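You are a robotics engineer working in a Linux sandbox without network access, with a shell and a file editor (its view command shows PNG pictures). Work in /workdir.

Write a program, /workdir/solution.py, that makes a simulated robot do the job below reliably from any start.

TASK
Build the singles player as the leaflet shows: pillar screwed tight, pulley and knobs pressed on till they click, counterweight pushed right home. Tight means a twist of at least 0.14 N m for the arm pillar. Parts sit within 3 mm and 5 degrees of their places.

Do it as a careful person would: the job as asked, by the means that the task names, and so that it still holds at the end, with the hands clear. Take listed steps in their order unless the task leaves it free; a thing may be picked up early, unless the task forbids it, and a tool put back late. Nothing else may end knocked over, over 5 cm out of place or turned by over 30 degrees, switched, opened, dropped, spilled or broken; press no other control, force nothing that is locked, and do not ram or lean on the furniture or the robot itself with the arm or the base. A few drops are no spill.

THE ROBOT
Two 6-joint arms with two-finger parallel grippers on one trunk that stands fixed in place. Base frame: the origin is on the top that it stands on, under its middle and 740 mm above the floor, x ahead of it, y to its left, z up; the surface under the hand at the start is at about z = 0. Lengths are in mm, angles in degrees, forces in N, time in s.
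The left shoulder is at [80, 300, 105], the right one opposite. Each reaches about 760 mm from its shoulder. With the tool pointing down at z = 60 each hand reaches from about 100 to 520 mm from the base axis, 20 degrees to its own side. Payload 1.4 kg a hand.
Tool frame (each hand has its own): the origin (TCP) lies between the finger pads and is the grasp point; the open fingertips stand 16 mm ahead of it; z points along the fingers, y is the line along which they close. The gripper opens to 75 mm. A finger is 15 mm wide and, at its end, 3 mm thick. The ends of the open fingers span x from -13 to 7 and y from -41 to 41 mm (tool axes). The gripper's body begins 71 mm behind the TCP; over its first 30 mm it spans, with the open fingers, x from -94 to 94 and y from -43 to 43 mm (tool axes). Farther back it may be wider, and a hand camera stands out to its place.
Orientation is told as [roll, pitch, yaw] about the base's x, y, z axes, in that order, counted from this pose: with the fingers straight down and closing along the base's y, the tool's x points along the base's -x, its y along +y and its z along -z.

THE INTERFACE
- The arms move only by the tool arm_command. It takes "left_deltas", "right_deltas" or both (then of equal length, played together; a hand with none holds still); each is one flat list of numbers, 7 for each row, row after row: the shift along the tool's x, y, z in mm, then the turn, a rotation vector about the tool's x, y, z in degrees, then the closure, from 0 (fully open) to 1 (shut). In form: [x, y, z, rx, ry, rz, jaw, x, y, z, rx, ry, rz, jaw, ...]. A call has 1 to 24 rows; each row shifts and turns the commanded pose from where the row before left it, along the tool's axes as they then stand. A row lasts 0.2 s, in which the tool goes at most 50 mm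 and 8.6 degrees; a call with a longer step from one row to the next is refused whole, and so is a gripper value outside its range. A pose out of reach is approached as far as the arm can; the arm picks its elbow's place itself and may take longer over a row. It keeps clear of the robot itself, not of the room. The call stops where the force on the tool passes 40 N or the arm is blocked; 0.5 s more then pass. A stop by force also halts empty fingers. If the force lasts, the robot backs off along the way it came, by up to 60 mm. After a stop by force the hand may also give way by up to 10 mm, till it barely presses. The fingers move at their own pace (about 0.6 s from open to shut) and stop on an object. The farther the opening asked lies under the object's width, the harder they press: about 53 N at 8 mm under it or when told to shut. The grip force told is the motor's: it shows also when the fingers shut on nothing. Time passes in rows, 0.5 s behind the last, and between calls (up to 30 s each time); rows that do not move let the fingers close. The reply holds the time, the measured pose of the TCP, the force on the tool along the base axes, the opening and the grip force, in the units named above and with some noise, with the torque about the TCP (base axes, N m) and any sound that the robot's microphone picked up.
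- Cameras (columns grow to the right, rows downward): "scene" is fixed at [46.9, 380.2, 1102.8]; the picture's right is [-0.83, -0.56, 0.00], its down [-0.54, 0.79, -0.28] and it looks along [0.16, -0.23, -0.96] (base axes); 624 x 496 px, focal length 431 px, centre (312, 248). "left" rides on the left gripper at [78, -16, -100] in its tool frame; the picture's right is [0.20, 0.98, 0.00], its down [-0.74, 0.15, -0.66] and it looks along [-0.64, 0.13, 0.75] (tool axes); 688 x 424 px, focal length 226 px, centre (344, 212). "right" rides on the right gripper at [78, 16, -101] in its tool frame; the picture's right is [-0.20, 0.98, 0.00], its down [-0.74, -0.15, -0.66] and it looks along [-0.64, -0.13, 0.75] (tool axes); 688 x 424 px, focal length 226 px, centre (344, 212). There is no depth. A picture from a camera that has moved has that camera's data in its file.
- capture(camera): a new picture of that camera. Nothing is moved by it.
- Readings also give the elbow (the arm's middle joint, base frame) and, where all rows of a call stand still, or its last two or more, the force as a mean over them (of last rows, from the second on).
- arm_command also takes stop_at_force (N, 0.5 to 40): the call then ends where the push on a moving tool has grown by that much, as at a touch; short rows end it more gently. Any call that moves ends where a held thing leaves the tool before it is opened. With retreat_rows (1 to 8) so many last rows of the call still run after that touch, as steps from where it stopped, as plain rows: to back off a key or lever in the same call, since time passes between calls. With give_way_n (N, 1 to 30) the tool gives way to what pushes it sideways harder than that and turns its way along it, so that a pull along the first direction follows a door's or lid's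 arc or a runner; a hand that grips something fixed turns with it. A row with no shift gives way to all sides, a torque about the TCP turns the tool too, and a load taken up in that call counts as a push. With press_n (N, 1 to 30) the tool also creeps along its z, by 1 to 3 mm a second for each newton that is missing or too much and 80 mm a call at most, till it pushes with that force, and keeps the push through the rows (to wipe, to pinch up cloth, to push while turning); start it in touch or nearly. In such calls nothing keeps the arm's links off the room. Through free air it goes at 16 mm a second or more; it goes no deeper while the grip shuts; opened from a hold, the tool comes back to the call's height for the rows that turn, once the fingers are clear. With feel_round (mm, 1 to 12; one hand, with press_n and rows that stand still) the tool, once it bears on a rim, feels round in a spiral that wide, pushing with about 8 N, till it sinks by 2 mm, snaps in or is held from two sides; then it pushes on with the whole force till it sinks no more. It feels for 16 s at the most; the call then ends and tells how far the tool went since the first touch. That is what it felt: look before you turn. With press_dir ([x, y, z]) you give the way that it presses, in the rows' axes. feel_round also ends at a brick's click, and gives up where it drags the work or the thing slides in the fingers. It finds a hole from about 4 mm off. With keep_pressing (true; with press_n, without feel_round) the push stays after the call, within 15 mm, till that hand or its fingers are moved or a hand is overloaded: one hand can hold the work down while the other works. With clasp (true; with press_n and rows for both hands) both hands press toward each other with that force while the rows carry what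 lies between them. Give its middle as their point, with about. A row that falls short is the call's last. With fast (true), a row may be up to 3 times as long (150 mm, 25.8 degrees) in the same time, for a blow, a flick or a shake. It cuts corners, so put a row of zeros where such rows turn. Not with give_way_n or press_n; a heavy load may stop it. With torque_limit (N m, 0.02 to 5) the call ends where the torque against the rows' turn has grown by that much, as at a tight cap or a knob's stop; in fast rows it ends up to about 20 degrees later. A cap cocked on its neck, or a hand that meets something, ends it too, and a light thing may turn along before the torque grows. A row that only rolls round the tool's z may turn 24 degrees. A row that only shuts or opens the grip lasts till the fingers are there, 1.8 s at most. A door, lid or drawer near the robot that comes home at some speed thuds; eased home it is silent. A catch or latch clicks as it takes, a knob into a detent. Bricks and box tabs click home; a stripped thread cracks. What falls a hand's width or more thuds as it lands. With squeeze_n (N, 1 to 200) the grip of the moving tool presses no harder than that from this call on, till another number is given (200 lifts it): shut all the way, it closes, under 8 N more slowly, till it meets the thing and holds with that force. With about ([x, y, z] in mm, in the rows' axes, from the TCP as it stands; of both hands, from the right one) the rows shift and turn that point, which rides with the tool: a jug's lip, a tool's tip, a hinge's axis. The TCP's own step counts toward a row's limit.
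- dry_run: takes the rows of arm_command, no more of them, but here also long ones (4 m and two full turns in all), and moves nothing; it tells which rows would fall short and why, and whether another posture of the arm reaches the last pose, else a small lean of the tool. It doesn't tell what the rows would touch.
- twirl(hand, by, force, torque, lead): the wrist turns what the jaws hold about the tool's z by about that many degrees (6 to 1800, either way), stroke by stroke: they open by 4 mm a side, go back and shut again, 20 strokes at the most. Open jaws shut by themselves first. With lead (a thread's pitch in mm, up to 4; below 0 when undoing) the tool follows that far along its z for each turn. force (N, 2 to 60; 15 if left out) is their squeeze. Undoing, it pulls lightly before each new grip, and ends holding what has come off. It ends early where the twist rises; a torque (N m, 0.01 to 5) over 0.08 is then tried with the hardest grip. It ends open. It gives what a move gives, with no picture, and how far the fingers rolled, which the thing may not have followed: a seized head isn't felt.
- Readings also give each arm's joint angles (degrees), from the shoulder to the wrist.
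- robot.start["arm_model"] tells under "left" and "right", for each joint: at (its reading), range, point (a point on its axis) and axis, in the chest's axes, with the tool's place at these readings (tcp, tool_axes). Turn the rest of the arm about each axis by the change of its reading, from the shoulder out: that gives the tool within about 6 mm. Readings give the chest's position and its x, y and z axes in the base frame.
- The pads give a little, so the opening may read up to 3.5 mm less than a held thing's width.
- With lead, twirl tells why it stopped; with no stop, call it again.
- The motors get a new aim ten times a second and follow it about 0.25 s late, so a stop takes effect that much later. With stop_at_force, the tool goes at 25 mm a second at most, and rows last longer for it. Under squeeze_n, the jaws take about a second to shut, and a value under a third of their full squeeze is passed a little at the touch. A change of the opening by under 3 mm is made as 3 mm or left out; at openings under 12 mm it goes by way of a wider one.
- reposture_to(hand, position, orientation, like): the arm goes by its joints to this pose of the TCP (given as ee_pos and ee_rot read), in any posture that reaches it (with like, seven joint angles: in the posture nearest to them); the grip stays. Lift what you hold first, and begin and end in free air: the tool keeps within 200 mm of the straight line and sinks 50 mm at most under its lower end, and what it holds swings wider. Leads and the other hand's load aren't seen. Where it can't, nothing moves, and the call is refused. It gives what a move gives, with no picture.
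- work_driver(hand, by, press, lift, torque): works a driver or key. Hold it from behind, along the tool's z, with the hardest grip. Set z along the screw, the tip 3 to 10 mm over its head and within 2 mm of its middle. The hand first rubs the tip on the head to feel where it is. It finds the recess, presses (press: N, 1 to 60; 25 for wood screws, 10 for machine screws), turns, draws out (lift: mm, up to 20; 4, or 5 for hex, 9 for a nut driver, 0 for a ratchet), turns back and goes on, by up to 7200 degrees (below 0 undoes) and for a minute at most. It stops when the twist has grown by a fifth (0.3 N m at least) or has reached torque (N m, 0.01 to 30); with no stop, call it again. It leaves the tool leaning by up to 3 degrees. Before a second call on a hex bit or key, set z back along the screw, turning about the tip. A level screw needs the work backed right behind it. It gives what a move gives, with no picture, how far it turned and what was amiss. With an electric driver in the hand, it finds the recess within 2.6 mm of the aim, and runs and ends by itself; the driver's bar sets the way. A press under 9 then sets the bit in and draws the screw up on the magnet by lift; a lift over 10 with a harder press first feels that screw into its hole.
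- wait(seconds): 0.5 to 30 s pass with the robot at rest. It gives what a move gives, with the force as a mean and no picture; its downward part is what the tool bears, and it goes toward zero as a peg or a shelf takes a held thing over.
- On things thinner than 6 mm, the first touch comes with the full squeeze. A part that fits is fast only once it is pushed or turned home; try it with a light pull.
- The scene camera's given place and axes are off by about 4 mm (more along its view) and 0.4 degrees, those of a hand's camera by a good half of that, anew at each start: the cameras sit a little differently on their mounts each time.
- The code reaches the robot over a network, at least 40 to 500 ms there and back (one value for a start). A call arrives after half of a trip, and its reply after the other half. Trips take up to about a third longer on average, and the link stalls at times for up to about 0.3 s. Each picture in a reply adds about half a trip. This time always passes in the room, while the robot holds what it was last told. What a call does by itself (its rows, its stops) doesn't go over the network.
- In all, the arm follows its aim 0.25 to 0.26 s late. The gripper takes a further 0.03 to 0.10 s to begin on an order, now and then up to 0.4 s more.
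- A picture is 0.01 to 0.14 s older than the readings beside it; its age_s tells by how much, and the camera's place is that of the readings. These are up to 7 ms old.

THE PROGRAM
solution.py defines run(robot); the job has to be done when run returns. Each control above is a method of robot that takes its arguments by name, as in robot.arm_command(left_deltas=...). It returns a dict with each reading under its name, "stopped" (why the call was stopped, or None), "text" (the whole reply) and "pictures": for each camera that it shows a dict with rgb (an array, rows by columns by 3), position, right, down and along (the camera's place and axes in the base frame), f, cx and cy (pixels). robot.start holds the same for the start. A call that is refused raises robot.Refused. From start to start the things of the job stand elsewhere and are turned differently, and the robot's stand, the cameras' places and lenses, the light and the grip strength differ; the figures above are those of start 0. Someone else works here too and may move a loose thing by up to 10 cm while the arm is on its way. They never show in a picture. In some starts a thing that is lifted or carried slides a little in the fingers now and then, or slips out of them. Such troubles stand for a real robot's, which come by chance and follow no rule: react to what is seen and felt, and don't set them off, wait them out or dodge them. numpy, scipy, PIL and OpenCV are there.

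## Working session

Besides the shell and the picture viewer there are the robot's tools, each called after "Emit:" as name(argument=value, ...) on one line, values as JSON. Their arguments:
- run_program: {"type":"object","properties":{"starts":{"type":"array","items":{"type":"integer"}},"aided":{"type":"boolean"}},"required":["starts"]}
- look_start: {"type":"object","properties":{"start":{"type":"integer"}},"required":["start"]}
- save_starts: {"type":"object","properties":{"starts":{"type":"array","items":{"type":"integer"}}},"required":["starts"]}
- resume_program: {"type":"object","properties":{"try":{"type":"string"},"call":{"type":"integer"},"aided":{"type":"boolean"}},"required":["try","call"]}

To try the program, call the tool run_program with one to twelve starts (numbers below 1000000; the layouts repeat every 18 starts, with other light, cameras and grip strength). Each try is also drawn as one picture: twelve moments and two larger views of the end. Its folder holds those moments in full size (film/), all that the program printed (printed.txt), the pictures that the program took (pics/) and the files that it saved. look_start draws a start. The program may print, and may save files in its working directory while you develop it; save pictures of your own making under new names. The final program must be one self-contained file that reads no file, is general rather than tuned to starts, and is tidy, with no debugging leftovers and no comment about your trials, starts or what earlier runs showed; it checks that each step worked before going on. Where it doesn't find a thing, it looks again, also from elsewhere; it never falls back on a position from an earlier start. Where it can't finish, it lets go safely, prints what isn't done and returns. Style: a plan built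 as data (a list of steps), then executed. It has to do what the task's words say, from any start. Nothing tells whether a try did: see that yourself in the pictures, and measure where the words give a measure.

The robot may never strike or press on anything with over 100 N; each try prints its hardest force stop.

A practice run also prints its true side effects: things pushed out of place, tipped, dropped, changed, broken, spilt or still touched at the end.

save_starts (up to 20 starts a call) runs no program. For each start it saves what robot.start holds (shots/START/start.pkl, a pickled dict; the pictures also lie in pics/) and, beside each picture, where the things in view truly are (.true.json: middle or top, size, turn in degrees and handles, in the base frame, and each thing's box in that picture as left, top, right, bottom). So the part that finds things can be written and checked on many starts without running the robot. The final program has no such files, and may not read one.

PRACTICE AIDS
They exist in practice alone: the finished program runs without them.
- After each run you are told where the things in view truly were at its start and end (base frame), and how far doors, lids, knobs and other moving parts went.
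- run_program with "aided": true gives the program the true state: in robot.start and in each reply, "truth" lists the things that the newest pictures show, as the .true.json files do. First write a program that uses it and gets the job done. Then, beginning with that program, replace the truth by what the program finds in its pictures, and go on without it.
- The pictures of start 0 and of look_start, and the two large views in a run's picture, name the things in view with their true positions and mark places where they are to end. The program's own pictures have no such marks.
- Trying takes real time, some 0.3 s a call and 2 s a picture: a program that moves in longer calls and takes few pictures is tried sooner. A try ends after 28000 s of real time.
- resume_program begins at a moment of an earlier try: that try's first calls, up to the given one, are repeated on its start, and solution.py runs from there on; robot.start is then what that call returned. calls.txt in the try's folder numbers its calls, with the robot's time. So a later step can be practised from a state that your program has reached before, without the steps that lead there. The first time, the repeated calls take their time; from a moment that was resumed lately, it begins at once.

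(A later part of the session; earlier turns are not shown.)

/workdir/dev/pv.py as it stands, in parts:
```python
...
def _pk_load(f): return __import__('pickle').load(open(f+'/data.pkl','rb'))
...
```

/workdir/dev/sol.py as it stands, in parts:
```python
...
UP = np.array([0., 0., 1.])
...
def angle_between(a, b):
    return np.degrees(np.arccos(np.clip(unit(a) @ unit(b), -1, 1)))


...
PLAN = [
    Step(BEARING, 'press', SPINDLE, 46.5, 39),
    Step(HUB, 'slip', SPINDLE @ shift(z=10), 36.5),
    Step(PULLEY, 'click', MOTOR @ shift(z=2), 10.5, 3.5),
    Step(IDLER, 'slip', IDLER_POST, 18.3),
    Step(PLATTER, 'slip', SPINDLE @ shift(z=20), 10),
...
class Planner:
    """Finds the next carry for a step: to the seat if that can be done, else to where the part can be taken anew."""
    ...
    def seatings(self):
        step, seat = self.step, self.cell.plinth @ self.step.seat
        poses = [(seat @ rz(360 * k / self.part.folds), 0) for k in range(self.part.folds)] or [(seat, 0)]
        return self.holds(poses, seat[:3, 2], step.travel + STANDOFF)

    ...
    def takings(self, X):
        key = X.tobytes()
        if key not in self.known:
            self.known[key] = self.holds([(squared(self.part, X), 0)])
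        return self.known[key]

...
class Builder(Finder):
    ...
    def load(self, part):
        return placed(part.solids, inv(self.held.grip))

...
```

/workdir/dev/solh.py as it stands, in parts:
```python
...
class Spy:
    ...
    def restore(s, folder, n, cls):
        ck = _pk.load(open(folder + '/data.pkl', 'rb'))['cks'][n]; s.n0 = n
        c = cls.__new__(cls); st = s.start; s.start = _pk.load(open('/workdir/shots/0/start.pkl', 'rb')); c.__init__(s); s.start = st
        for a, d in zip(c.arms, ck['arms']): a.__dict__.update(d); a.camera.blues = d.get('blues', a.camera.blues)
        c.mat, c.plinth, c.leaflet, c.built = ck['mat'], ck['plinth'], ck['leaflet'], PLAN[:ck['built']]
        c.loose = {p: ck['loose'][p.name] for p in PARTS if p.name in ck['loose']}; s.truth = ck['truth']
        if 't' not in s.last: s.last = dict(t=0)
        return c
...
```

```bash
cd /workdir && grep -v TROUBLE runs/017_start28/log.txt | cut -c1-220 | head -30; cat > dev/why.py <<'E'
from pv import *
def cell(run,n=None):
    f='/workdir/runs/'+run;d=_pk_load(f) if 0 else __import__('pickle').load(open(f+'/data.pkl','rb'))
    class F:
        start=__import__('pickle').load(open('/workdir/shots/0/start.pkl','rb'))
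        class Refused(Exception): pass
        def dry_run(**k): raise F.Refused
    spy=Spy(F);c=spy.restore(f,n or max(d['cks']),Builder);return c,d
if __name__=='__main__':
  for run in sys.argv[1:]:
    c,d=cell(run);st=PLAN[len(c.built)];P=Planner(c,st);X=c.loose[st.part]
    print(run,st.part.name,'seatings',len(P.seatings()),'takings',len(P.takings(X)),X[:3,3],angle_between(X[:3,2],UP),'dry runs',sum(l[0]=='dry_run' for l in d['log']))
E
python3 dev/why.py 017_start{27,28,29,30,32,33,34,35}
```

```text
[82 t224] find spoked platter 32 0.83 [468. 503.  13.] 0  TRUE [467.0, 504.0, 13.0] yaw -105.0 tilt 0
[82 t224] find tone arm 32 0.81 [475. -26.  18.] 0  TRUE [418.0, -30.0, 19.0] yaw -91.0 tilt 0
[82 t224] find platter hub 32 0.82 [ 91. 479.   5.] 0  TRUE [92.0, 477.0, 10.0] yaw -178.0 tilt 0
[82 t224] find singles adapter 32 0.84 [244. -44.  16.] 0  TRUE [245.0, -43.0, 15.0] yaw 63.0 tilt 0
[82 t224] find idler wheel 32 0.82 [ 181. -129.   18.] 16  TRUE [185.0, -129.0, 13.0] yaw -118.0 tilt 16
[82 t224] find brass bearing 32 0.86 [218. 372.  12.] 0  TRUE [217.0, 371.0, 13.0] yaw 16.0 tilt 0
[82 t224] find volume knob 32 0.83 [ 315. -185.   17.] 0  TRUE [315.0, -185.0, 17.0] yaw -90.0 tilt 0
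[82 t224] find speed knob 32 0.9 [ 331. -231.   16.] 0  TRUE [331.0, -230.0, 17.0] yaw 41.0 tilt 0
[82 t224] find motor pulley 32 0.83 [227. 437.  16.] 0  TRUE [227.0, 435.0, 16.0] yaw 148.0 tilt 0
[82 t224] find counterweight 32 0.76 [ 355. -116.   23.] 90  TRUE [355.0, -115.0, 23.0] yaw -90.0 tilt 90
[82 t224] find arm rest 32 0.8 [ 450. -187.   27.] 0  TRUE [450.0, -185.0, 32.0] yaw -90.0 tilt 0
[82 t224] find arm pillar 32 0.75 [ 437. -120.   22.] 90  TRUE [426.0, -127.0, 21.0] yaw 60.0 tilt 90
gauge [-0.55 -0.01  0.    0.    0.    0.09] [ 0.5 -0.3 -0.1 -1.   1.9  0.6  0.4  0.2  0.5 -3.8 -1.8 -0.4  0.  -0.2] [ 0.3 -0.2  0.   1.6  0.4 -1.6  0.5  0.2  0.8  7.7  0.2 -1.8 -0.3 -0.6]
== checkpoint 82: built 0
017_start27 platter hub seatings 19 takings 0 [254.21 328.21   6.87] 0.0020128861248265976 dry runs 12
017_start28 brass bearing seatings 12 takings 0 [217.59 372.45   6.67] 0.006003410159993491 dry runs 1
017_start29 idler wheel seatings 11 takings 0 [  97.92 -503.9    -1.77] 0.007741994291376992 dry runs 148
017_start30 brass bearing seatings 13 takings 0 [211.79 357.9    5.98] 0.005862839822137088 dry runs 0
017_start32 arm rest seatings 44 takings 0 [505.42 312.44  15.03] 90.00010580140675 dry runs 180
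017_start33 brass bearing seatings 17 takings 0 [205.74 277.29   5.78] 0.00406049100454206 dry runs 1
017_start34 platter hub seatings 12 takings 0 [182.95 326.18   4.31] 11.175264848545787 dry runs 23
017_start35 brass bearing seatings 17 takings 0 [88.8  49.8  -1.82] 0.001238045386077521 dry runs 1
```

```bash
cd /workdir && grep -v "no hand can" runs/017_start32/log.txt | cut -c1-200 | sed -n '1,175p'
```

```text
[86 t249] find spoked platter 31 0.82 [410. 608.  12.] 0  TRUE [409.0, 607.0, 13.0] yaw 64.0 tilt 0
[86 t249] find tone arm 31 0.81 [416.  65.  17.] 0  TRUE [358.0, 61.0, 19.0] yaw -90.0 tilt 0
[86 t249] find platter hub 31 0.78 [235. 561.  13.] 0  TRUE [235.0, 559.0, 18.0] yaw 52.0 tilt 0
[86 t249] find singles adapter 31 0.86 [152. -14.   8.] 0  TRUE [151.0, -14.0, 7.0] yaw -118.0 tilt 0
[86 t249] find idler wheel 31 0.85 [ 216. -101.   17.] 0  TRUE [216.0, -102.0, 17.0] yaw 156.0 tilt 0
[86 t249] find brass bearing 31 0.8 [192. 428.   9.] 20  TRUE [192.0, 426.0, 10.0] yaw -20.0 tilt 24
[86 t249] find volume knob 31 0.84 [ 310. -115.   17.] 0  TRUE [310.0, -116.0, 17.0] yaw 82.0 tilt 0
[86 t249] find speed knob 31 0.85 [387. -99.  17.] 0  TRUE [387.0, -100.0, 17.0] yaw 12.0 tilt 0
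[86 t249] find motor pulley 31 0.87 [ 64. 518.  11.] 0  TRUE [64.0, 516.0, 8.0] yaw -17.0 tilt 0
[86 t249] find counterweight 31 0.74 [457. -82.  18.] 90  TRUE [355.0, -15.0, 23.0] yaw -90.0 tilt 90
[86 t249] find arm rest 31 0.63 [505. 293.  15.] 90  TRUE [450.0, -85.0, 32.0] yaw -90.0 tilt 0
[86 t249] find arm pillar 31 0.8 [428.  -5.  22.] 90  TRUE [419.0, 3.0, 21.0] yaw -43.0 tilt 90
gauge [-0.96 -0.86  0.    0.    0.   -0.35] [  0.4  -0.2   0.2  -3.5   2.7   0.    0.5   0.2   0.4 -12.4  -6.    4.2  -0.2  -0.2] [ 0.1  0.1  0.8  5.2  1.2  0.   0.4  0.1  0.3 24.9  3.1 -3.2 -0.3 -0.9
== checkpoint 86: built 0
[90 t249] plan brass bearing left final cost [0.2 0. ] q [-52. -28. 151.  39.  69. -39.] [ 5. 24. 89. 63. 88.  1.]
[95 t276] study bearing merit [0.83 0.74] change [ 2.2 -1.3 -0.2 -1.9 -3.   0. ] at [194. 427.  10.] 23  TRUE [192.0, 426.0, 10.0] yaw -20.0 tilt 24
   [97] arm_command : left hand out of reach, approached as far as the arm can: row 2 (row 2: the arm would meet the robot's body; short by 3.0 mm and 0.0 degrees)
[98 t280] TROUBLE brass bearing the left arm was stopped: None
[102 t283] plan brass bearing left final cost [0.2 0.2] q [-40. -20. 145.  44.  80. -50.] [-6. 24. 92. 69. 80. 80.]
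[105 t286] study bearing merit [0.84 0.76] change [ 0.  -0.7  0.4 -1.5 -5.7  0. ] at [193. 427.  10.] 29  TRUE [192.0, 426.0, 10.0] yaw -20.0 tilt 24
[108 t291] grasp left lean 22 width -2.1 miss [-0.2  1.8  0.4  0.   0.   0. ]
[110 t293]   held sup 0.66 200 slid [0.3 0.6 1.2 0.  0.  0. ] 
[114 t300]   held sup 0.73 202 slid [ 0.6  0.6 -1.4  0.6  6.   0. ]  TRUE rel[-1.9 -1.4 55. ] yaw 82.0 tilt 5
[114 t300]   seat sup [0.75] [ 2.5  2.6  0.   0.4 -0.3 -0.2]
[116 t302]   held sup 0.71 203 slid [ 0.6  0.5 -1.5  0.6  6.2  0. ]  TRUE rel[-1.5  0.6 49. ] yaw 82.0 tilt 1
[116 t302]   seat sup [0.75] [-0.4 -0.7 -0.1  0.4 -0.1 -0.1]
    [120] push 4 short 43.7 miss [  1.7  -0.3 -43.6   0.2   0.2   0.2] f [ 4.  2. 10.] 
   [122] arm_command press_n=8 feel_round=4 : the left tool went since the first touch: [-0.2, 0.4, -2.4]
    [125] push 4 short 41.6 miss [  1.2  -0.4 -40.9   0.4   0.4   0.2] f [ 3.  2. 10.] 
[125 t331] enter 41.6 of 46.5
    [137] push 30 short -0.2 miss [-0.9  2.3  6.  -0.1 -0.1 -0.1] f [ 2.  1. 34.] 
[141 t352]   seat sup [0.74] [-0.5 -0.3 -0.1  0.5 -0.2 -0.1]
[141 t352] check bearing merit [0.76 0.65] [-0.1  1.1  2.3 -0.6  0.2  0. ] fast False  TRUE rel[-0.6  0.4  0. ] yaw 83.0 tilt 1 plinth [372.0, 258.0] -169.0
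[143 t358]   seat sup [0.75] [-2.  -1.8 -0.5  0.  -0.2 -0.1]
[143 t358] check bearing merit [0.78 0.72] [1.1 0.2 2.3 0.  0.8 0. ] fast False  TRUE rel[-0.6  0.4  0. ] yaw 83.0 tilt 1 plinth [372.0, 258.0] -169.0
[147 t364] grasp left lean 8 width -1.3 miss [ 0.5 -0.6  0.6  0.3  0.1 -0.2]
    [155] push 30 short 0.4 miss [ 4.5 -1.6  4.4  0.  -0.6 -0.1] f [ 1.  1. 28.] 
[159 t380]   seat sup [0.77] [-1.8 -1.4  0.1  0.1 -0.2 -0.1]
[159 t380] check bearing merit [0.77 0.73] [0.4 0.2 1.  0.1 0.4 0. ] fast False  TRUE rel[-0.6  0.4  0. ] yaw 82.0 tilt 0 plinth [372.0, 258.0] -169.0
== checkpoint 159: built 1
[159 t380] plan platter hub left final cost [0. 0.] q [-55.  18. 107.  51.  88.   5.] [ 5. 23. 88. 65. 88.  1.]
[161 t385] study hub merit [0.74 0.62] change [-1.2 -0.6 -0.3  0.   0.   0. ] at [234. 560.  13.] 0  TRUE [235.0, 559.0, 18.0] yaw 52.0 tilt 0
[164 t391] grasp left lean 7 width -1.8 miss [-0.1  0.  -0.2  0.1 -0.2  0. ]
[166 t392]   held sup 0.65 444 slid [-0.5  0.4 -0.6  0.   0.1  0. ] 
[168 t398]   held sup 0.59 444 slid [-0.5  0.4 -0.7  0.   0.1  0. ]  TRUE rel[ 4.9  2.4 48. ] yaw -13.0 tilt 0
[168 t398]   seat sup [0.79] [-1.8 -1.  -0.7 -0.1 -0.3 -0.1]
[170 t400]   held sup 0.58 444 slid [-0.5  0.4 -0.7  0.   0.   0. ]  TRUE rel[-0.2  2.3 42. ] yaw -13.0 tilt 0
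[170 t400]   seat sup [0.78] [-2.5 -2.5 -0.6 -0.2 -0.3  0.2]
    [180] push 4 short 0.7 miss [ 0.  -1.9 -0.2  0.   0.2  0.1] f [1. 1. 6.] 
[180 t414] enter 0.7 of 36.5
[184 t418]   seat sup [0.75] [ 1.6  1.4 -1.   0.  -0.4 -0.2]
[184 t418] check hub merit [0.61 0.44] [ 0.3  0.1  0.6  0.  -0.2  0. ] fast False  TRUE rel[-0.6  0.4  0. ] yaw -13.0 tilt 0 plinth [372.0, 258.0] -169.0
== checkpoint 184: built 2
[184 t418] plan motor pulley left final cost [0. 0.] q [-86. -10. 137.  43.  96.  34.] [ 9. 31. 79. 59. 89.  5.]
[187 t427] study pulley merit [0.87 0.81] change [-1.8 -0.8 -2.6  0.   0.   0. ] at [ 62. 518.   8.] 0  TRUE [64.0, 516.0, 8.0] yaw -17.0 tilt 0
[190 t431] grasp left lean 15 width -1.2 miss [ 0.6 -0.1 -0.4 -0.1  0.1  0. ]
[192 t433]   held sup 0.76 88 slid [ 1.4  0.1 -2.   0.   0.   0. ] 
[195 t441]   held sup 0.76 90 slid [ 2.1  0.2 -2.9  0.   0.   0. ]  TRUE rel[ 0.4  2.2 28. ] yaw -142.0 tilt 1
[195 t441]   seat sup [0.6  0.2  0.6  0.28 0.6  0.6  0.6 ] [ 1.2  1.7 -0.1  0.1 -0.3 -0.3]
[197 t444]   held sup 0.76 92 slid [ 2.5  0.  -3.6  0.   0.   0. ]  TRUE rel[ 0.4  2.2 14. ] yaw -142.0 tilt 1
[197 t444]   seat sup [0.57 0.17 0.57 0.57 0.57 0.57 0.36] [ 0.2 -0.2 -0.1  0.1 -0.3  0.1]
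    [201] push 4 short 12.4 miss [ -2.5   0.  -11.6   0.   -0.5  -0.2] f [ 4.  0. 12.] 
   [203] arm_command press_n=8 feel_round=4 : the left tool went since the first touch: [0.1, 0.3, 0.0]
    [206] push 4 short 12.8 miss [ -2.4  -1.  -11.9   0.1  -0.8   0.1] f [ 5.  0. 12.] 
[206 t473] enter 12.8 of 10.5
[209 t476]   held sup 0.76 89 slid [ 2.2  0.3 -3.2  0.   0.   0. ]  TRUE rel[-0.2 -0.7 16. ] yaw -142.0 tilt 1
[209 t476]   seat sup [0.55 0.55 0.55 0.28 0.25 0.55 0.55] [ 0.6  1.7  0.2  0.  -0.2 -0.2]
[211 t478]   held sup 0.76 90 slid [ 2.2  0.2 -3.2  0.   0.   0. ]  TRUE rel[-1.7  1.6 15. ] yaw -142.0 tilt 0
[211 t478]   seat sup [0.57 0.19 0.57 0.27 0.27 0.57 0.57] [ 0.9  2.1  0.1  0.1 -0.4 -0.2]
    [216] push 4 short 11.8 miss [ -3.3   0.3 -11.1   0.1  -0.4   0. ] f [ 2.  0. 10.] 
   [218] arm_command press_n=8 feel_round=4 : the left tool went since the first touch: [0.1, 0.2, 0.0]
    [221] push 4 short 12.2 miss [ -3.8   0.1 -11.    0.1  -0.6   0.1] f [ 0.  0. 10.] 
[221 t508] enter 12.2 of 10.5
[224 t510]   held sup 0.77 89 slid [ 2.3  0.1 -3.4  0.   0.   0. ]  TRUE rel[-1.7  1.6 16. ] yaw -142.0 tilt 1
[224 t510]   seat sup [0.57 0.57 0.57 0.27 0.27 0.57 0.57] [ 0.6  1.9  0.2  0.1 -0.3 -0.2]
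[226 t513]   held sup 0.77 89 slid [ 2.   0.1 -3.2  0.   0.   0. ]  TRUE rel[-1.7  1.6 14. ] yaw -142.0 tilt 0
[226 t513]   seat sup [0.55 0.55 0.55 0.28 0.26 0.54 0.55] [ 0.5  1.7  0.   0.  -0.4 -0.2]
    [232] push 4 short 11.9 miss [ -3.6  -0.1 -11.1  -0.3  -0.4   0.2] f [ 4.  0. 10.] 
   [234] arm_command press_n=8 feel_round=4 : the left tool went since the first touch: [0.1, 0.2, 0.0]
    [237] push 4 short 12.2 miss [ -3.8   0.3 -10.9   0.   -0.6   0.1] f [ 3.  0. 10.] 
[237 t543] enter 12.2 of 10.5
[240 t546]   held sup 0.77 92 slid [ 2.4  0.  -3.7  0.   0.   0. ]  TRUE rel[-1.6  2.6 16. ] yaw -142.0 tilt 0
[240 t546]   seat sup [0.58 0.58 0.58 0.27 0.2  0.58 0.58] [ 0.5  1.8  0.3  0.  -0.3 -0.3]
[242 t548]   held sup 0.77 89 slid [ 2.2  0.1 -3.5  0.   0.   0. ]  TRUE rel[-1.7  1.6 15. ] yaw -143.0 tilt 0
[242 t548]   seat sup [0.58 0.19 0.58 0.29 0.28 0.58 0.58] [-0.4  0.2 -0.2  0.1 -0.4  0. ]
    [250] push 4 short 12.2 miss [ -3.1  -1.3 -11.7   0.   -0.4   0. ] f [1. 1. 8.] 
   [252] arm_command press_n=8 feel_round=4 : the left tool went since the first touch: [0.1, 0.2, 0.0]
    [255] push 4 short 12.5 miss [ -3.3  -1.2 -11.4   0.1  -0.7  -0.1] f [-5.  1.  8.] 
[255 t581] enter 12.5 of 10.5
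[258 t584]   held sup 0.76 90 slid [ 2.4  0.1 -3.8  0.   0.   0. ]  TRUE rel[-1.3 -1.5 16. ] yaw -143.0 tilt 0
[258 t584]   seat sup [0.57 0.57 0.57 0.28 0.26 0.57 0.57] [ 0.1  1.6  0.3  0.1 -0.3 -0.1]
[260 t586]   held sup 0.74 89 slid [ 2.   0.3 -3.4  0.   0.   0. ]  TRUE rel[ 0.   0.2 16. ] yaw -143.0 tilt 0
[260 t586]   seat sup [0.55 0.55 0.55 0.26 0.26 0.55 0.55] [ 0.7  2.4  0.   0.1 -0.4 -0.2]
    [268] push 4 short 12.1 miss [ -3.2   0.1 -11.3   0.   -0.1   0.1] f [ 2. -1.  8.] 
   [270] arm_command press_n=8 feel_round=4 : the left tool went since the first touch: [0.2, 0.3, 0.0]
    [273] push 4 short 12.3 miss [ -3.6  -1.4 -11.1   0.   -0.4   0.2] f [-2.  1.  9.] 
[273 t618] enter 12.3 of 10.5
[276 t621]   held sup 0.72 91 slid [ 2.2  0.  -3.7  0.   0.   0. ]  TRUE rel[ 1.6  3.  16. ] yaw -143.0 tilt 0
[276 t621]   seat sup [0.56 0.56 0.56 0.28 0.26 0.56 0.56] [ 0.1  1.8  0.2  0.  -0.3 -0.2]
[278 t623]   held sup 0.75 92 slid [ 2.1  0.1 -3.6  0.   0.   0. ]  TRUE rel[-0.6  2.4 14. ] yaw -143.0 tilt 1
[278 t623]   seat sup [0.56 0.33 0.56 0.29 0.26 0.56 0.56] [-0.4  0.2  0.3  0.1 -0.4  0.1]
    [286] push 4 short 12.1 miss [ -6.5  -0.6 -10.5   0.1  -0.1  -0.1] f [ 5. -2. 10.] 
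   [288] arm_command press_n=8 feel_round=4 : the left tool went since the first touch: [0.1, 0.2, 0.0]
    [291] push 4 short 12.0 miss [ -6.6  -1.6 -10.    0.3  -0.5   0. ] f [ 3.  0. 11.] 
[291 t656] enter 12.0 of 10.5
[293 t659] TROUBLE motor pulley the motor pulley does not go on
[297 t667]   held sup 0.8 94 slid [ 1.2  0.1 -3.1  0.1  4.5  0. ] 
    [300] push 3 short 2.1 miss [-0.7 -1.1 -1.7 -0.3  0.3  0.4] f [-2. -2. 12.] 
[304 t676] study pulley merit [0.86 0.79] change [-2.4  0.9  0.1  0.   0.   0. ] at [ 61. 519.   8.] 0  TRUE [62.0, 518.0, 8.0] yaw -18.0 tilt 0
[304 t676] plan motor pulley left final cost [0. 0.] q [-86.  -9. 138.  42.  96.  33.] [  9.  31.  78.  60.  81. -24.]
[306 t678] study pulley merit [0.86 0.79] change [0.  0.5 0.2 0.  0.  0. ] at [ 60. 519.   8.] 0  TRUE [62.0, 518.0, 8.0] yaw -18.0 tilt 0
[309 t683] grasp left lean 15 width -1.2 miss [-0.5  0.3  0.5 -0.1  0.2  0. ]
[311 t685]   held sup 0.76 89 slid [ 0.8  0.1 -1.7  0.   0.   0. ] 
[314 t694]   held sup 0.73 93 slid [ 1.4  0.1 -2.3  0.   0.   0. ]  TRUE rel[ 2.  -0.1 22. ] yaw -173.0 tilt 1
[314 t694]   seat sup [0.6] [-1.1  2.4  2.   0.1 -0.1 -0.2]
[316 t696]   held sup 0.75 90 slid [ 1.1  0.2 -1.9  0.   0.   0. ]  TRUE rel[-2.5  2.8 18. ] yaw -173.0 tilt 1
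[316 t696]   seat sup [0.6] [-0.2  2.5 -0.1  0.  -0.3 -0.1]
    [326] push 4 short 2.2 miss [ 1.1 -0.7 -1.8 -0.2 -0.2  0.2] f [3. 0. 9.] 
[326 t708] enter 2.2 of 10.5
   [331] arm_command : heard: snap
    [331] push 30 short 2.8 miss [ 3.1  1.2 -0.5 -0.4 -0.1 -0.1] f [ 2.  0. 20.] SNAP
[335 t719]   seat sup [0.6] [-0.7  0.9  0.2  0.  -0.2  0. ]
[335 t719] check pulley merit [0.85 0.77] [ 0.3 -0.5  0.8  0.2  0.2  0. ] fast True  TRUE rel[0.  0.2 0. ] yaw -173.0 tilt 0 plinth [373.0, 258.0] -169.0
== checkpoint 335: built 3
[339 t719] plan idler wheel left final cost [0. 0.] q [66. 33. 85. 51. 89.  7.] [  8.  25.  87.  56.  85. -11.]
[341 t725] study wheel merit [0.86 0.79] change [ 0.9 -3.5  0.9  0.   0.   0. ] at [ 217. -105.   17.] 0  TRUE [216.0, -102.0, 17.0] yaw 156.0 tilt 0
[349 t734] grasp left lean 15 width -2.4 miss [ 0.2 -0.8 -1.6 -0.1 -0.3 -0.2]
[351 t736]   held sup 0.81 151 slid [ 0.3  0.6 -1.5  1.   2.1 -0.3] 
[353 t740]   held sup 0.75 156 slid [ 1.6  0.4 -3.3  0.8  2.1 -0.3]  TRUE rel[ 6.2 -1.4 26.5] yaw -164.0 tilt 0
[353 t740]   seat sup [0.56 0.56 0.56 0.56 0.56 0.56 0.56] [-1.   0.4 -0.2  0.1 -0.3  0. ]
[355 t743]   held sup 0.75 154 slid [ 1.3  0.5 -2.8  0.7  2.  -0.2]  TRUE rel[ 0.4 -0.3 24.5] yaw -164.0 tilt 2
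[355 t743]   seat sup [0.57 0.57 0.57 0.19 0.57 0.57 0.57] [-1.   0.3 -0.2  0.  -0.3  0.1]
    [361] push 4 short 19.5 miss [ -8.    0.8 -17.4   0.   -0.4   0. ] f [1. 0. 9.] 
   [363] arm_command press_n=8 feel_round=4 : the left tool went since the first touch: [0.5, 0.4, 0.3]
    [366] push 4 short 19.6 miss [ -9.2   0.1 -16.9  -0.1  -0.5   0. ] f [-1.  1.  9.] 
[366 t774] enter 19.6 of 18.3
[369 t776]   held sup 0.76 155 slid [ 1.2  0.5 -2.7  0.7  2.3 -0.2]  TRUE rel[-5.3  1.8 27.5] yaw -164.0 tilt 2
[369 t776]   seat sup [0.52 0.52 0.26 0.2  0.52 0.52 0.52] [-0.6  2.   0.2  0.  -0.3 -0.1]
[371 t779]   held sup 0.76 153 slid [ 1.1  0.5 -2.6  0.5  2.3 -0.2]  TRUE rel[-2.2  2.3 25.5] yaw -164.0 tilt 2
[371 t779]   seat sup [0.54 0.54 0.53 0.2  0.54 0.54 0.54] [-0.3  2.2  0.1  0.1 -0.3 -0.1]
    [379] push 4 short 18.9 miss [ -8.3   1.3 -16.9   0.4  -0.7  -0.1] f [ 5.  0. 10.] 
   [381] arm_command press_n=8 feel_round=4 : the left tool went since the first touch: [0.4, 0.3, 0.2]
    [384] push 4 short 19.1 miss [ -8.8   1.1 -16.6   0.   -0.5   0.2] f [ 3.  0. 11.] 
[384 t811] enter 19.1 of 18.3
[387 t814]   held sup 0.77 153 slid [ 1.1  0.3 -2.7  0.3  2.5 -0.1]  TRUE rel[-5.   3.8 29.5] yaw -164.0 tilt 3
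[387 t814]   seat sup [0.55 0.55 0.26 0.21 0.55 0.55 0.55] [-0.7  1.8  0.2  0.  -0.2 -0.1]
[389 t816]   held sup 0.76 154 slid [ 1.1  0.5 -2.6  0.5  2.5 -0.1]  TRUE rel[-0.8  4.  25.5] yaw -164.0 tilt 3
[389 t816]   seat sup [0.55 0.55 0.55 0.2  0.55 0.55 0.55] [-1.1  0.4 -0.1  0.1 -0.3  0.2]
    [394] push 4 short 18.3 miss [ -5.7   1.3 -17.1  -0.1  -0.5   0.1] f [ 1. -1.  7.] 
   [396] arm_command press_n=8 feel_round=4 : the left tool went since the first touch: [-1.0, 0.4, -17.7] | stopped in row 3 (left hand): it sank and bears again, or is held from two sides; the comma
    [399] push 4 short 0.6 miss [ 0.2 -0.6  0.   0.  -0.1  0. ] f [-3.  1.  7.] 
[399 t839] enter 0.6 of 18.3
[403 t843]   seat sup [0.61] [-0.9  2.4  0.2  0.1 -0.2 -0.1]
[403 t843] check wheel merit [0.87 0.82] [ 0.6  0.1  1.1  0.1 -1.1  0. ] fast False  TRUE rel[0.5 0.7 0.5] yaw -164.0 tilt 0 plinth [374.0, 258.0] -169.0
== checkpoint 403: built 4
[403 t843] plan spoked platter left final cost [0.1 0. ] q [-41.  45.  64.  60.  93.  22.] [ 5. 16. 95. 57. 92. 16.]
[405 t848] study platter merit [0.81 0.73] change [-0.4  2.2  0.6  0.   0.   0.5] at [408. 609.  13.] 0  TRUE [409.0, 607.0, 13.0] yaw 64.0 tilt 0
[409 t854] grasp left lean 15 width -0.4 miss [ 0.8 -1.4  0.5  0.  -0.1  0. ]
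[411 t856]   held sup 0.68 887 slid [ 0.8  0.8 -0.1 -0.1  0.1  0.1] 
[413 t862]   held sup 0.67 875 slid [ 0.8  0.7 -0.1 -0.2  0.1  0.1]  TRUE rel[ 5.1 -1.7 15. ] yaw 10.0 tilt 1
[413 t862]   seat sup [0.66] [-0.8  2.3  0.   0.1 -0.2  0. ]
[415 t864]   held sup 0.67 874 slid [ 0.8  0.7 -0.1 -0.2  0.1  0.1]  TRUE rel[ 3.2 -1.4 15. ] yaw 11.0 tilt 1
[415 t864]   seat sup [0.66] [-0.7  1.9  0.6  0.  -0.2  0. ]
    [425] push 4 short -0.2 miss [-0.3  2.8  1.1  0.   0.  -0.1] f [-4.  0.  5.] 
[425 t876] enter -0.2 of 10
[429 t880]   seat sup [0.55 0.55 0.55 0.55 0.55 0.55 0.55] [-0.9  0.   0.   0.1 -0.2  0.2]
[429 t880] check platter merit [0.78 0.74] [ 0.3 -0.8  0.2 -0.2  0.  -0.1] fast False  TRUE rel[0.4 0.2 0. ] yaw 10.0 tilt 0 plinth [374.0, 258.0] -169.0
== checkpoint 429: built 5
[434 t880] plan singles adapter left final cost [0. 0.] q [ 71.  12. 116.  40.  86.  -4.] [ 5. 16. 93. 59. 88.  1.]
[436 t887] study adapter merit [0.87 0.8 ] change [-1.3 -2.1  0.7  0.   0.   0. ] at [151. -16.   9.] 0  TRUE [151.0, -14.0, 7.0] yaw -118.0 tilt 0
[440 t894] grasp left lean 15 width -2.1 miss [-0.5 -0.1 -0.1 -0.1  0.   0.2]
[442 t895]   held sup 0.79 240 slid [ 0.6  0.6 -1.1  0.   0.   0. ] 
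[444 t901]   held sup 0.75 241 slid [ 0.8  0.5 -1.3  0.   0.   0. ]  TRUE rel[ 3.8 -3.5 31. ] yaw -47.0 tilt 1
[444 t901]   seat sup [0.71] [-1.5 -0.5 -0.6  0.2 -0.1 -0.2]
[446 t903]   held sup 0.73 241 slid [ 0.8  0.5 -1.4  0.   0.   0. ]  TRUE rel[-0.8 -0.6 23. ] yaw -46.0 tilt 1
```

```bash
cd /workdir && wc -l src/*.py dev/*.py && cat build.sh && cat src/a_geom.py src/b_kit.py
```

```text
   270 src/a_geom.py
   132 src/b_kit.py
   195 src/c_sight.py
   300 src/d_arm.py
   281 src/e_cell.py
   196 src/f_find.py
   197 src/g_plan.py
   383 src/h_job.py
    37 dev/ba.py
    10 dev/crop.py
    14 dev/d1.py
    13 dev/d2.py
    11 dev/d3.py
    42 dev/d4.py
    16 dev/d5.py
    10 dev/d6.py
    11 dev/d7.py
    18 dev/d8.py
    11 dev/d9.py
    22 dev/dc.py
    11 dev/dc2.py
     6 dev/dc3.py
    12 dev/dc4.py
     6 dev/dl.py
    11 dev/dm.py
     7 dev/dn.py
    19 dev/dt.py
     9 dev/du.py
    20 dev/dv.py
   208 dev/h_job_old.py
    76 dev/hook.py
    22 dev/k1.py
    15 dev/k2.py
    37 dev/k3.py
    35 dev/kin.py
     8 dev/lg.py
    30 dev/lib0.py
    73 dev/lib1.py
    90 dev/log.py
     1 dev/opt.py
     5 dev/prof.py
    30 dev/pv.py
    13 dev/rect.py
     9 dev/rp.py
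    13 dev/s1.py
    11 dev/s10.py
     4 dev/s2.py
    10 dev/s3.py
    13 dev/s4.py
    20 dev/s5.py
    16 dev/s6.py
    14 dev/s7.py
     4 dev/s8.py
    27 dev/s9.py
    13 dev/sheet.py
  1954 dev/sol.py
  2030 dev/solh.py
    20 dev/survey.py
    10 dev/t1.py
    48 dev/t10.py
    53 dev/t11.py
    12 dev/t2.py
    15 dev/t3.py
    19 dev/t4.py
    39 dev/t5.py
    29 dev/t6.py
    27 dev/t7.py
    12 dev/t8.py
    25 dev/t9.py
   139 dev/vis1.py
    12 dev/why.py
    24 dev/x1.py
    14 dev/x2.py
    67 dev/x3.py
    28 dev/x4.py
    14 dev/x5.py
  7658 total
#!/bin/bash
# usage: build.sh [dev add-on files]
cd /workdir; cat src/[a-z]_*.py > dev/sol.py; cat dev/sol.py "$@" > solution.py; cat dev/sol.py dev/hook.py > dev/solh.py; python3 -m py_compile solution.py; wc -l dev/sol.py
"""Builds the singles player from its kit, with two soft arms that work by sight and feel.

The arms first calibrate themselves on the plinth and the mat and find the parts by fitting
models to their pictures. Then they work through PLAN, one part after the other.
Lengths are in mm and angles in degrees; a pose is a 4 x 4 matrix.
"""
import copy
import itertools
import re
from collections import namedtuple
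from dataclasses import dataclass, replace
from operator import attrgetter

import cv2
import numpy as np
from scipy.optimize import least_squares
from scipy.spatial import ConvexHull
from scipy.spatial.transform import Rotation


class Trouble(Exception):
    """A move did not work out as it was meant to."""


class Adrift(Trouble):
    """The plinth has been moved."""


# ---------------------------------------------------------------- poses and solids

EYE = np.eye(4)
UP = np.array([0., 0., 1.])


def shift(x=0., y=0., z=0.):
    T = EYE.copy()
    T[:3, 3] = x, y, z
    return T


def turn(i, j, angle):
    T = EYE.copy()
    T[i, i] = T[j, j] = np.cos(np.radians(angle))
    T[j, i] = np.sin(np.radians(angle))
    T[i, j] = -T[j, i]
    return T


def rx(angle):
    return turn(1, 2, angle)


def ry(angle):
    return turn(2, 0, angle)


def rz(angle):
    return turn(0, 1, angle)


def twist(v):
    """The pose that a shift and a rotation vector make."""
    T = shift(*v[:3])
    T[:3, :3] = cv2.Rodrigues(np.radians(np.asarray(v[3:], float)))[0]
    return T


def untwist(T):
    w = np.array([T[2, 1] - T[1, 2], T[0, 2] - T[2, 0], T[1, 0] - T[0, 1]]) / 2
    sine = norm(w)
    angle = np.degrees(np.arctan2(sine, (np.trace(T) - 2) / 2))
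    return np.r_[T[:3, 3], w * angle / max(sine, 1e-12)]


def inv(T):
    out = EYE.copy()
    out[:3, :3] = T[:3, :3].T
    out[:3, 3] = -T[:3, 3] @ T[:3, :3]
    return out


def move(T, points):
    return np.asarray(points) @ T[:3, :3].T + T[:3, 3]


def unmove(T, points):
    return (points - T[:3, 3]) @ T[:3, :3]


def norm(v):
    return np.sqrt(np.einsum('...i,...i', v, v))


def unit(v):
    return v / np.maximum(norm(v), 1e-12)[..., None]


def angle_between(a, b):
    return np.degrees(np.arccos(np.clip(unit(a) @ unit(b), -1, 1)))


def heading(v):
    return np.degrees(np.arctan2(v[1], v[0]))


def levelled(X, z):
    """The pose X set upright at height z."""
    return shift(X[0, 3], X[1, 3], z) @ rz(heading(X[:, 0]))


def untilted(X):
    """The turn of X, with its steepest axis set plumb."""
    steepest = X[:3, np.argmax(abs(X[2, :3]))]
    axis = np.cross(steepest * np.sign(steepest[2]), UP)
    return twist(np.r_[0, 0, 0, unit(axis) * np.degrees(np.arcsin(norm(axis)))]) @ shift(*-X[:3, 3]) @ X


def dotted(lines, step):
    """Points along straight lines, and the lines' direction at each."""
    points, ways = [np.zeros((0, 3))], [np.zeros((0, 3))]
    for a, b in lines:
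        a, b = np.asarray(a, float), np.asarray(b, float)
        n = max(1, int(norm(b - a) / step))
        points.append(a + (np.arange(n)[:, None] + .5) / n * (b - a))
        ways.append(np.tile(unit(b - a), (n, 1)))
    return np.vstack(points), np.vstack(ways)


def loop(corners):
    return list(zip(corners, corners[1:] + corners[:1]))


def circle(radius, z, n):
    a = np.arange(n) * 2 * np.pi / n
    return np.c_[radius * np.cos(a), radius * np.sin(a), z + 0 * a]


class Solid:
    """A convex body, or a ring if it has a bore along its own z; `at` places it, and `lines` show on it."""

    def __init__(self, corners, at=EYE, bore=0., colour=None, lines=(), step=1.2):
        corners = np.asarray(corners, float)
        hull = ConvexHull(corners)
        self.at, self.bore, self.colour = at, bore, colour
        self.corners = corners[hull.vertices]
        self.planes = hull.equations[np.unique(hull.equations.round(3), axis=0, return_index=True)[1]]
        self.middle = (corners.min(0) + corners.max(0)) / 2
        self.centre, self.radius = move(at, self.middle), norm(corners - self.middle).max()
        creases = [corners[np.delete(face, k)] for i, face in enumerate(hull.simplices)
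                   for k, j in enumerate(hull.neighbors[i])
                   if i < j and hull.equations[i, :3] @ hull.equations[j, :3] < .999]
        self.dots = np.vstack([self.corners, dotted(creases, max(3.5, self.radius / 12))[0]])
        self.rims = dotted(lines, step)

    def moved(self, T):
        other = copy.copy(self)
        other.at, other.centre = T @ self.at, move(T, self.centre)
        return other

    def gap(self, points):
        """How far each point lies outside, at least."""
        p = unmove(self.at, points)
        gaps = (p @ self.planes[:, :3].T + self.planes[:, 3]).max(-1)
        return np.maximum(gaps, self.bore - norm(p[..., :2])) if self.bore else gaps

    def hides(self, eye, points, grow=0.):
        """Which points this body screens from the eye."""
        eye = unmove(self.at, eye)
        rays = unmove(self.at, points) - eye
        far = norm(rays)
        rays /= far[:, None]
        to = self.middle - eye
        near = np.flatnonzero(to @ to - (rays @ to) ** 2 < (self.radius + grow) ** 2)
        hidden = np.zeros(len(points), bool)
        if len(near):
            rays = rays[near]
            slope = rays @ self.planes[:, :3].T
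            meet = (grow - .05 - self.planes[:, :3] @ eye - self.planes[:, 3]) / (slope + 1e-12)
            enter = np.where(slope < 0, meet, 0).max(1)
            leave = np.minimum(np.where(slope >= 0, meet, 1e9).min(1), far[near] - .3)
            widest = np.maximum(*(norm((eye + rays * t[:, None])[:, :2]) for t in (enter, leave)))
            hidden[near] = (enter < leave) & (widest >= self.bore - grow)
        return hidden

    def limbs(self, eye):
        """The lines of the outline that depend on where it is seen from."""
        return []

    def edges(self, eye):
        points, ways = dotted(self.limbs(unmove(self.at, eye)), 1.2)
        return (move(self.at, np.vstack([self.rims[0], points])),
                np.vstack([self.rims[1], ways]) @ self.at[:3, :3].T)


class Lathe(Solid):
    """A turned body, given by (radius, z) pairs; marks are further circles that show."""

    def __init__(self, profile, marks=(), **more):
        widest = max(r for r, _ in profile)
        sides = 12 if widest < 5 else 24 if widest < 50 else 48
        super().__init__(np.vstack([circle(r, z, sides) for r, z in profile]), **more)
        self.profile = profile
        rims = np.vstack([circle(r, z, int(14 + 24 * np.sqrt(max(r - 2, 0)))) for r, z in [*profile, *marks]])
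        self.rims = rims, unit(np.cross(UP, rims))
        if self.bore:
            self.dots = np.vstack([self.dots, *(circle(self.bore, z, 48) for _, z in profile)])

    def limbs(self, eye):
        lines = []
        for (r0, z0), (r1, z1) in zip(self.profile, self.profile[1:]):
            cosine = (r0 + (r1 - r0) * (eye[2] - z0) / (z1 - z0)) / max(norm(eye[:2]), 1e-6)
            if abs(cosine) < 1 and z1 - z0 > 2.5:
                for side in (1, -1):
                    T = rz(heading(eye) + side * np.degrees(np.arccos(cosine)))
                    lines.append(move(T, [(r0, 0, z0), (r1, 0, z1)]))
        return lines


class Box(Solid):
    """A box whose upright edges may be rounded; marks are further lines that show."""

    def __init__(self, low, high, rounded=0., marks=(), **more):
        (x0, y0, z0), (x1, y1, z1) = low, high
        self.rounded, self.span = rounded, (z0, z1)
        self.posts = np.array([(x1, y1), (x0, y1), (x0, y0), (x1, y0)]) - rounded * np.array(
            [(1, 1), (-1, 1), (-1, -1), (1, -1)])
        ring = [post + rounded * np.array([np.cos(a), np.sin(a)]) for i, post in enumerate(self.posts)
                for a in (i + np.linspace(0, 1, 4 if rounded else 1)) * np.pi / 2]
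        lines = [line for z in self.span for line in loop([(*p, z) for p in ring])]
        uprights = [] if rounded else [((*p, z0), (*p, z1)) for p in ring]
        super().__init__([(*p, z) for p in ring for z in self.span], lines=[*lines, *uprights, *marks], **more)

    def limbs(self, eye):
        lines = []
        for (i, post), side in itertools.product(enumerate(self.posts if self.rounded else []), (1, -1)):
            away = eye[:2] - post
            a = np.radians(heading(away)) + side * np.arccos(min(1, self.rounded / norm(away)))
            if (a - i * np.pi / 2) % (2 * np.pi) < np.pi / 2:
                lines.append([(*(post + self.rounded * np.array([np.cos(a), np.sin(a)])), z) for z in self.span])
        return lines


def placed(solids, T):
    return [solid.moved(T) for solid in solids]


def dots_of(solids):
    return np.vstack([move(solid.at, solid.dots) for solid in solids])


class Obstacles:
    """Solids that stand on the table, gathered for quick questions about the room between them."""

    def __init__(self, solids):
        self.solids = solids
        self.centres = np.array([s.centre for s in solids])
        self.radii = np.array([s.radius for s in solids])
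        self.dots = [move(s.at, s.dots) for s in solids]

    def room(self, movers, enough, hopeless=0.):
        """The least gap to the moving solids; it counts no further than `enough`."""
        least = enough
        for mover in movers:
            dots = move(mover.at, mover.dots)
            for i in np.flatnonzero(mover.gap(self.centres) - self.radii < least):
                if self.solids[i].gap(mover.centre) - mover.radius < least:
                    least = min(least, self.solids[i].gap(dots).min(), mover.gap(self.dots[i]).min())
                    if least < hopeless:
                        return least
        return least


# ---------------------------------------------------------------- the kit and the leaflet's steps

MAT_TOP, CRADLE_BED, PLINTH_TOP = 8., 11., 46.
TABLE_END = 600.    # how far the table reaches to either side of the mat's middle
SPINDLE, IDLER_POST, MOTOR = shift(-38.1, 5.1), shift(-68.8, 36), shift(-87.2, 54.4)
STUD, SOCKET = shift(100.3, 58.3), shift(100.4, -32)
VOLUME_SHAFT, SPEED_SHAFT = shift(45, -84.1), shift(-112.2, -86.3)


def rod(radius, z0, z1, **more):
    return Lathe([(radius, z0), (radius, z1)], **more)


def drum(radius, height, chamfer, marks=(), **more):
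    return Lathe([(radius - chamfer, 0), (radius, chamfer), (radius, height - chamfer), (radius - chamfer, height)],
                 marks, **more)


def ring(radius, bore, height, **more):
    return rod(radius, 0, height, bore=bore, marks=[(bore, 0), (bore, height)], **more)


def frame(x, y, z):
    return loop([(x, y, z), (-x, y, z), (-x, -y, z), (x, -y, z)])


PLINTH = [Box((-135, -107.9, -30.4), (135, 107.9, 0), 7.5, step=3, colour='brown'),
          rod(3.5, 0, 46.5, at=SPINDLE), rod(3, 0, 18.3, at=IDLER_POST),
          rod(2.5, 0, 12.5, at=MOTOR), rod(7.6, 0, 1, at=MOTOR),
          rod(4.1, 0, 12.8, at=STUD), rod(16, 0, 1.1, at=STUD),
          rod(3, 0, 9.9, at=VOLUME_SHAFT), rod(3, 0, 10, at=SPEED_SHAFT),
          Box((-12.2, -10.25, 0), (12.2, 10.25, 11.7), 2, frame(8.4, 6.3, 11.7), at=SOCKET)]
MAT = [Box((-155, -410, -8), (155, 410, 0), 20, step=6, colour='blue')]
CRADLE = [Box((-14, -15, 0), (14, 15, 6), at=shift(y=-275))]
LEAFLET = [Solid([(x, y, z) for x, z in ((0, 0), (135, 265), (193, 0)) for y in (-210, 210)], colour='white')]
TABLE = Box((-70, -900, -40), (900, 900, 0), step=100)
STAND = [rod(49, 0, 45), rod(38, 45, 115), Solid(np.vstack([circle(24, 100, 8), circle(30, 650, 8) - (190, 0, 0)])),
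         *(Box((23, y - 101, 0), (97, y + 101, 12), step=100) for y in (300, -300))]


@dataclass(eq=False)
class Part:
    """A loose part. Its own frame has z along its bore or post, and its foot at z = 0."""
    name: str
    solids: list            # the fingers take the first of them
    band: tuple             # the stretch of z where they may take it
    folds: int = 0          # how many ways round it fits; 0 for any
    sides: tuple = ()       # if it is not round: the turns about z from which it can be taken
    two_faced: bool = False  # the same either way up
    spare: float = 1.7      # how far the fingertips stay above its underside

    def width(self, side):
        return np.ptp(move(rz(-side), self.solids[0].corners)[:, 1])

    def lowest(self, X):
        return min(move(X @ solid.at, solid.corners)[:, 2].min() for solid in self.solids)

    def middle(self, X):
        return move(X, self.solids[0].middle)

    def yaws(self, attitude, step):
        """The turns about the upright, so far apart, that make a difference to the part in that attitude."""
        if abs(attitude[2, 2]) < .5:
            return range(0, 180 if self.two_faced else 360, step)
        return range(0, 360 // self.folds if self.folds else 1, step)

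    def attitudes(self):
        """The ways in which it may come to rest, upright first."""
        ways = [EYE, ry(90)] + [ry(180)] * (not self.two_faced) + [ry(-90), rx(90)] * bool(self.folds)
        extents = [np.ptp(dots_of(placed(self.solids, way)), axis=0) for way in ways]
        return [way for way, size in zip(ways, extents) if way is EYE or size[2] < 2.2 * size.min()]


ALONG_TUBE = shift(0, 0, 12) @ rx(-90)
PIVOT_TO_WEIGHT, WEIGHT_LENGTH = 27., 18.3      # the first from the pivot's front to the seated weight's
BEARING = Part('brass bearing', [drum(14, 10, .8, [(4.2, 0), (4.2, 10)], colour='yellow')],
               (0, 10), two_faced=True)
HUB = Part('platter hub', [rod(26, 0, 10, marks=[(4, 0)], colour='black'),
                           Lathe([(15.1, 10), (15.1, 18.5), (13.6, 20)], [(3.7, 20)], colour='black')], (0, 10))
PULLEY = Part('motor pulley', [drum(8, 16, 1, [(3.3, 0)], colour='yellow')], (0, 16))
IDLER = Part('idler wheel', [rod(17, 0, 17, marks=[(3.4, 0), (3.4, 17)], colour='orange')], (0, 17), two_faced=True)
PLATTER = Part('spoked platter', [ring(24.9, 15.7, 10, colour='grey'), ring(86, 64.6, 10, colour='grey'),
                                  *(Box((24, -7.5, 1), (64.6, 7.5, 9), step=2.5, at=rz(a), colour='grey')
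                                    for a in (45, 135, 225, 315))],
               (0, 10), folds=4, sides=(0, 90, 180, 270), two_faced=True)
ADAPTER = Part('singles adapter', [Lathe([(18.5, 0), (18.5, 9.7), (15, 14)], [(3.5, 14), (3.7, 0)],
                                         colour='yellow')], (0, 10))
PILLAR = Part('arm pillar', [drum(12.7, 30, .5, [(4.5, 0)], colour='grey'),
                             Lathe([(3, 30), (3, 52.7), (1.8, 54)], colour='grey')], (6, 30))
REST = Part('arm rest', [Box((-8, -5.9, 0), (8, 5.9, 39.4), colour='black'),
                         *(Box((x, -5.9, 39.4), (x + 2.4, 5.9, 48.5), colour='black') for x in (-8, 5.6))],
            (18, 39), folds=2, sides=(0, 90, 180, 270))
TONE_ARM = Part('tone arm', [rod(11.4, 0, 22, marks=[(3.4, 22)], colour='black'),
                             rod(4.25, -124.8, -11, at=ALONG_TUBE, colour='grey'),
                             rod(6.5, 10, 15.6, at=ALONG_TUBE, colour='black'),
                             rod(3.7, 15.6, 41.3, at=ALONG_TUBE, colour='grey'),
                             Box((-8.9, -156.3, 13), (8.9, -124.8, 16.6), colour='black'),
                             Box((-6.4, -154.2, 0), (6.4, -133.5, 13), colour='red'),
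                             Box((8.9, -146.4, 14.6), (21.1, -141.7, 15.8), colour='black')],
                (0, 22), folds=1, sides=(90, 270, 65, 115, 245, 295))
WEIGHT = Part('counterweight', [rod(12, 0, WEIGHT_LENGTH, marks=[(5.6, 0), (5.6, WEIGHT_LENGTH)], colour='black')],
              (0, 18), two_faced=True, spare=6)
VOLUME_KNOB = Part('volume knob', [rod(14.1, 0, 18, marks=[(4, 0)], colour='cream')], (0, 18))
SPEED_KNOB = Part('speed knob', [rod(10.2, 0, 18, marks=[(4, 0)], colour='red')], (0, 18))


@dataclass(eq=False)
class Step:
    part: Part
    how: str            # 'slip' on, 'press' on, 'click' on, 'screw' on, or 'squeeze' on from behind
    seat: np.ndarray    # where it ends, in the plinth's frame
    travel: float       # how far it slides along its own z from the first touch to its seat
    stiff: float = 0.   # the last stretch of that way, which takes more than a light push


PLAN = [
    Step(BEARING, 'press', SPINDLE, 46.5, 39),
    Step(HUB, 'slip', SPINDLE @ shift(z=10), 36.5),
    Step(PULLEY, 'click', MOTOR @ shift(z=2), 10.5, 3.5),
    Step(IDLER, 'slip', IDLER_POST, 18.3),
    Step(PLATTER, 'slip', SPINDLE @ shift(z=20), 10),
    Step(ADAPTER, 'slip', SPINDLE @ shift(z=30), 16.5),
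    Step(PILLAR, 'screw', STUD @ shift(z=2), 10.8, 4.2),
    Step(REST, 'slip', SOCKET, 11.7),
    Step(TONE_ARM, 'slip', STUD @ shift(z=32), 24),
    Step(WEIGHT, 'squeeze', STUD @ shift(z=32) @ ALONG_TUBE @ shift(z=15.6), 25.7, 19),
    Step(VOLUME_KNOB, 'click', VOLUME_SHAFT, 10, 3.5),
    Step(SPEED_KNOB, 'click', SPEED_SHAFT, 10, 3.5),
]
PARTS = [step.part for step in PLAN]
```

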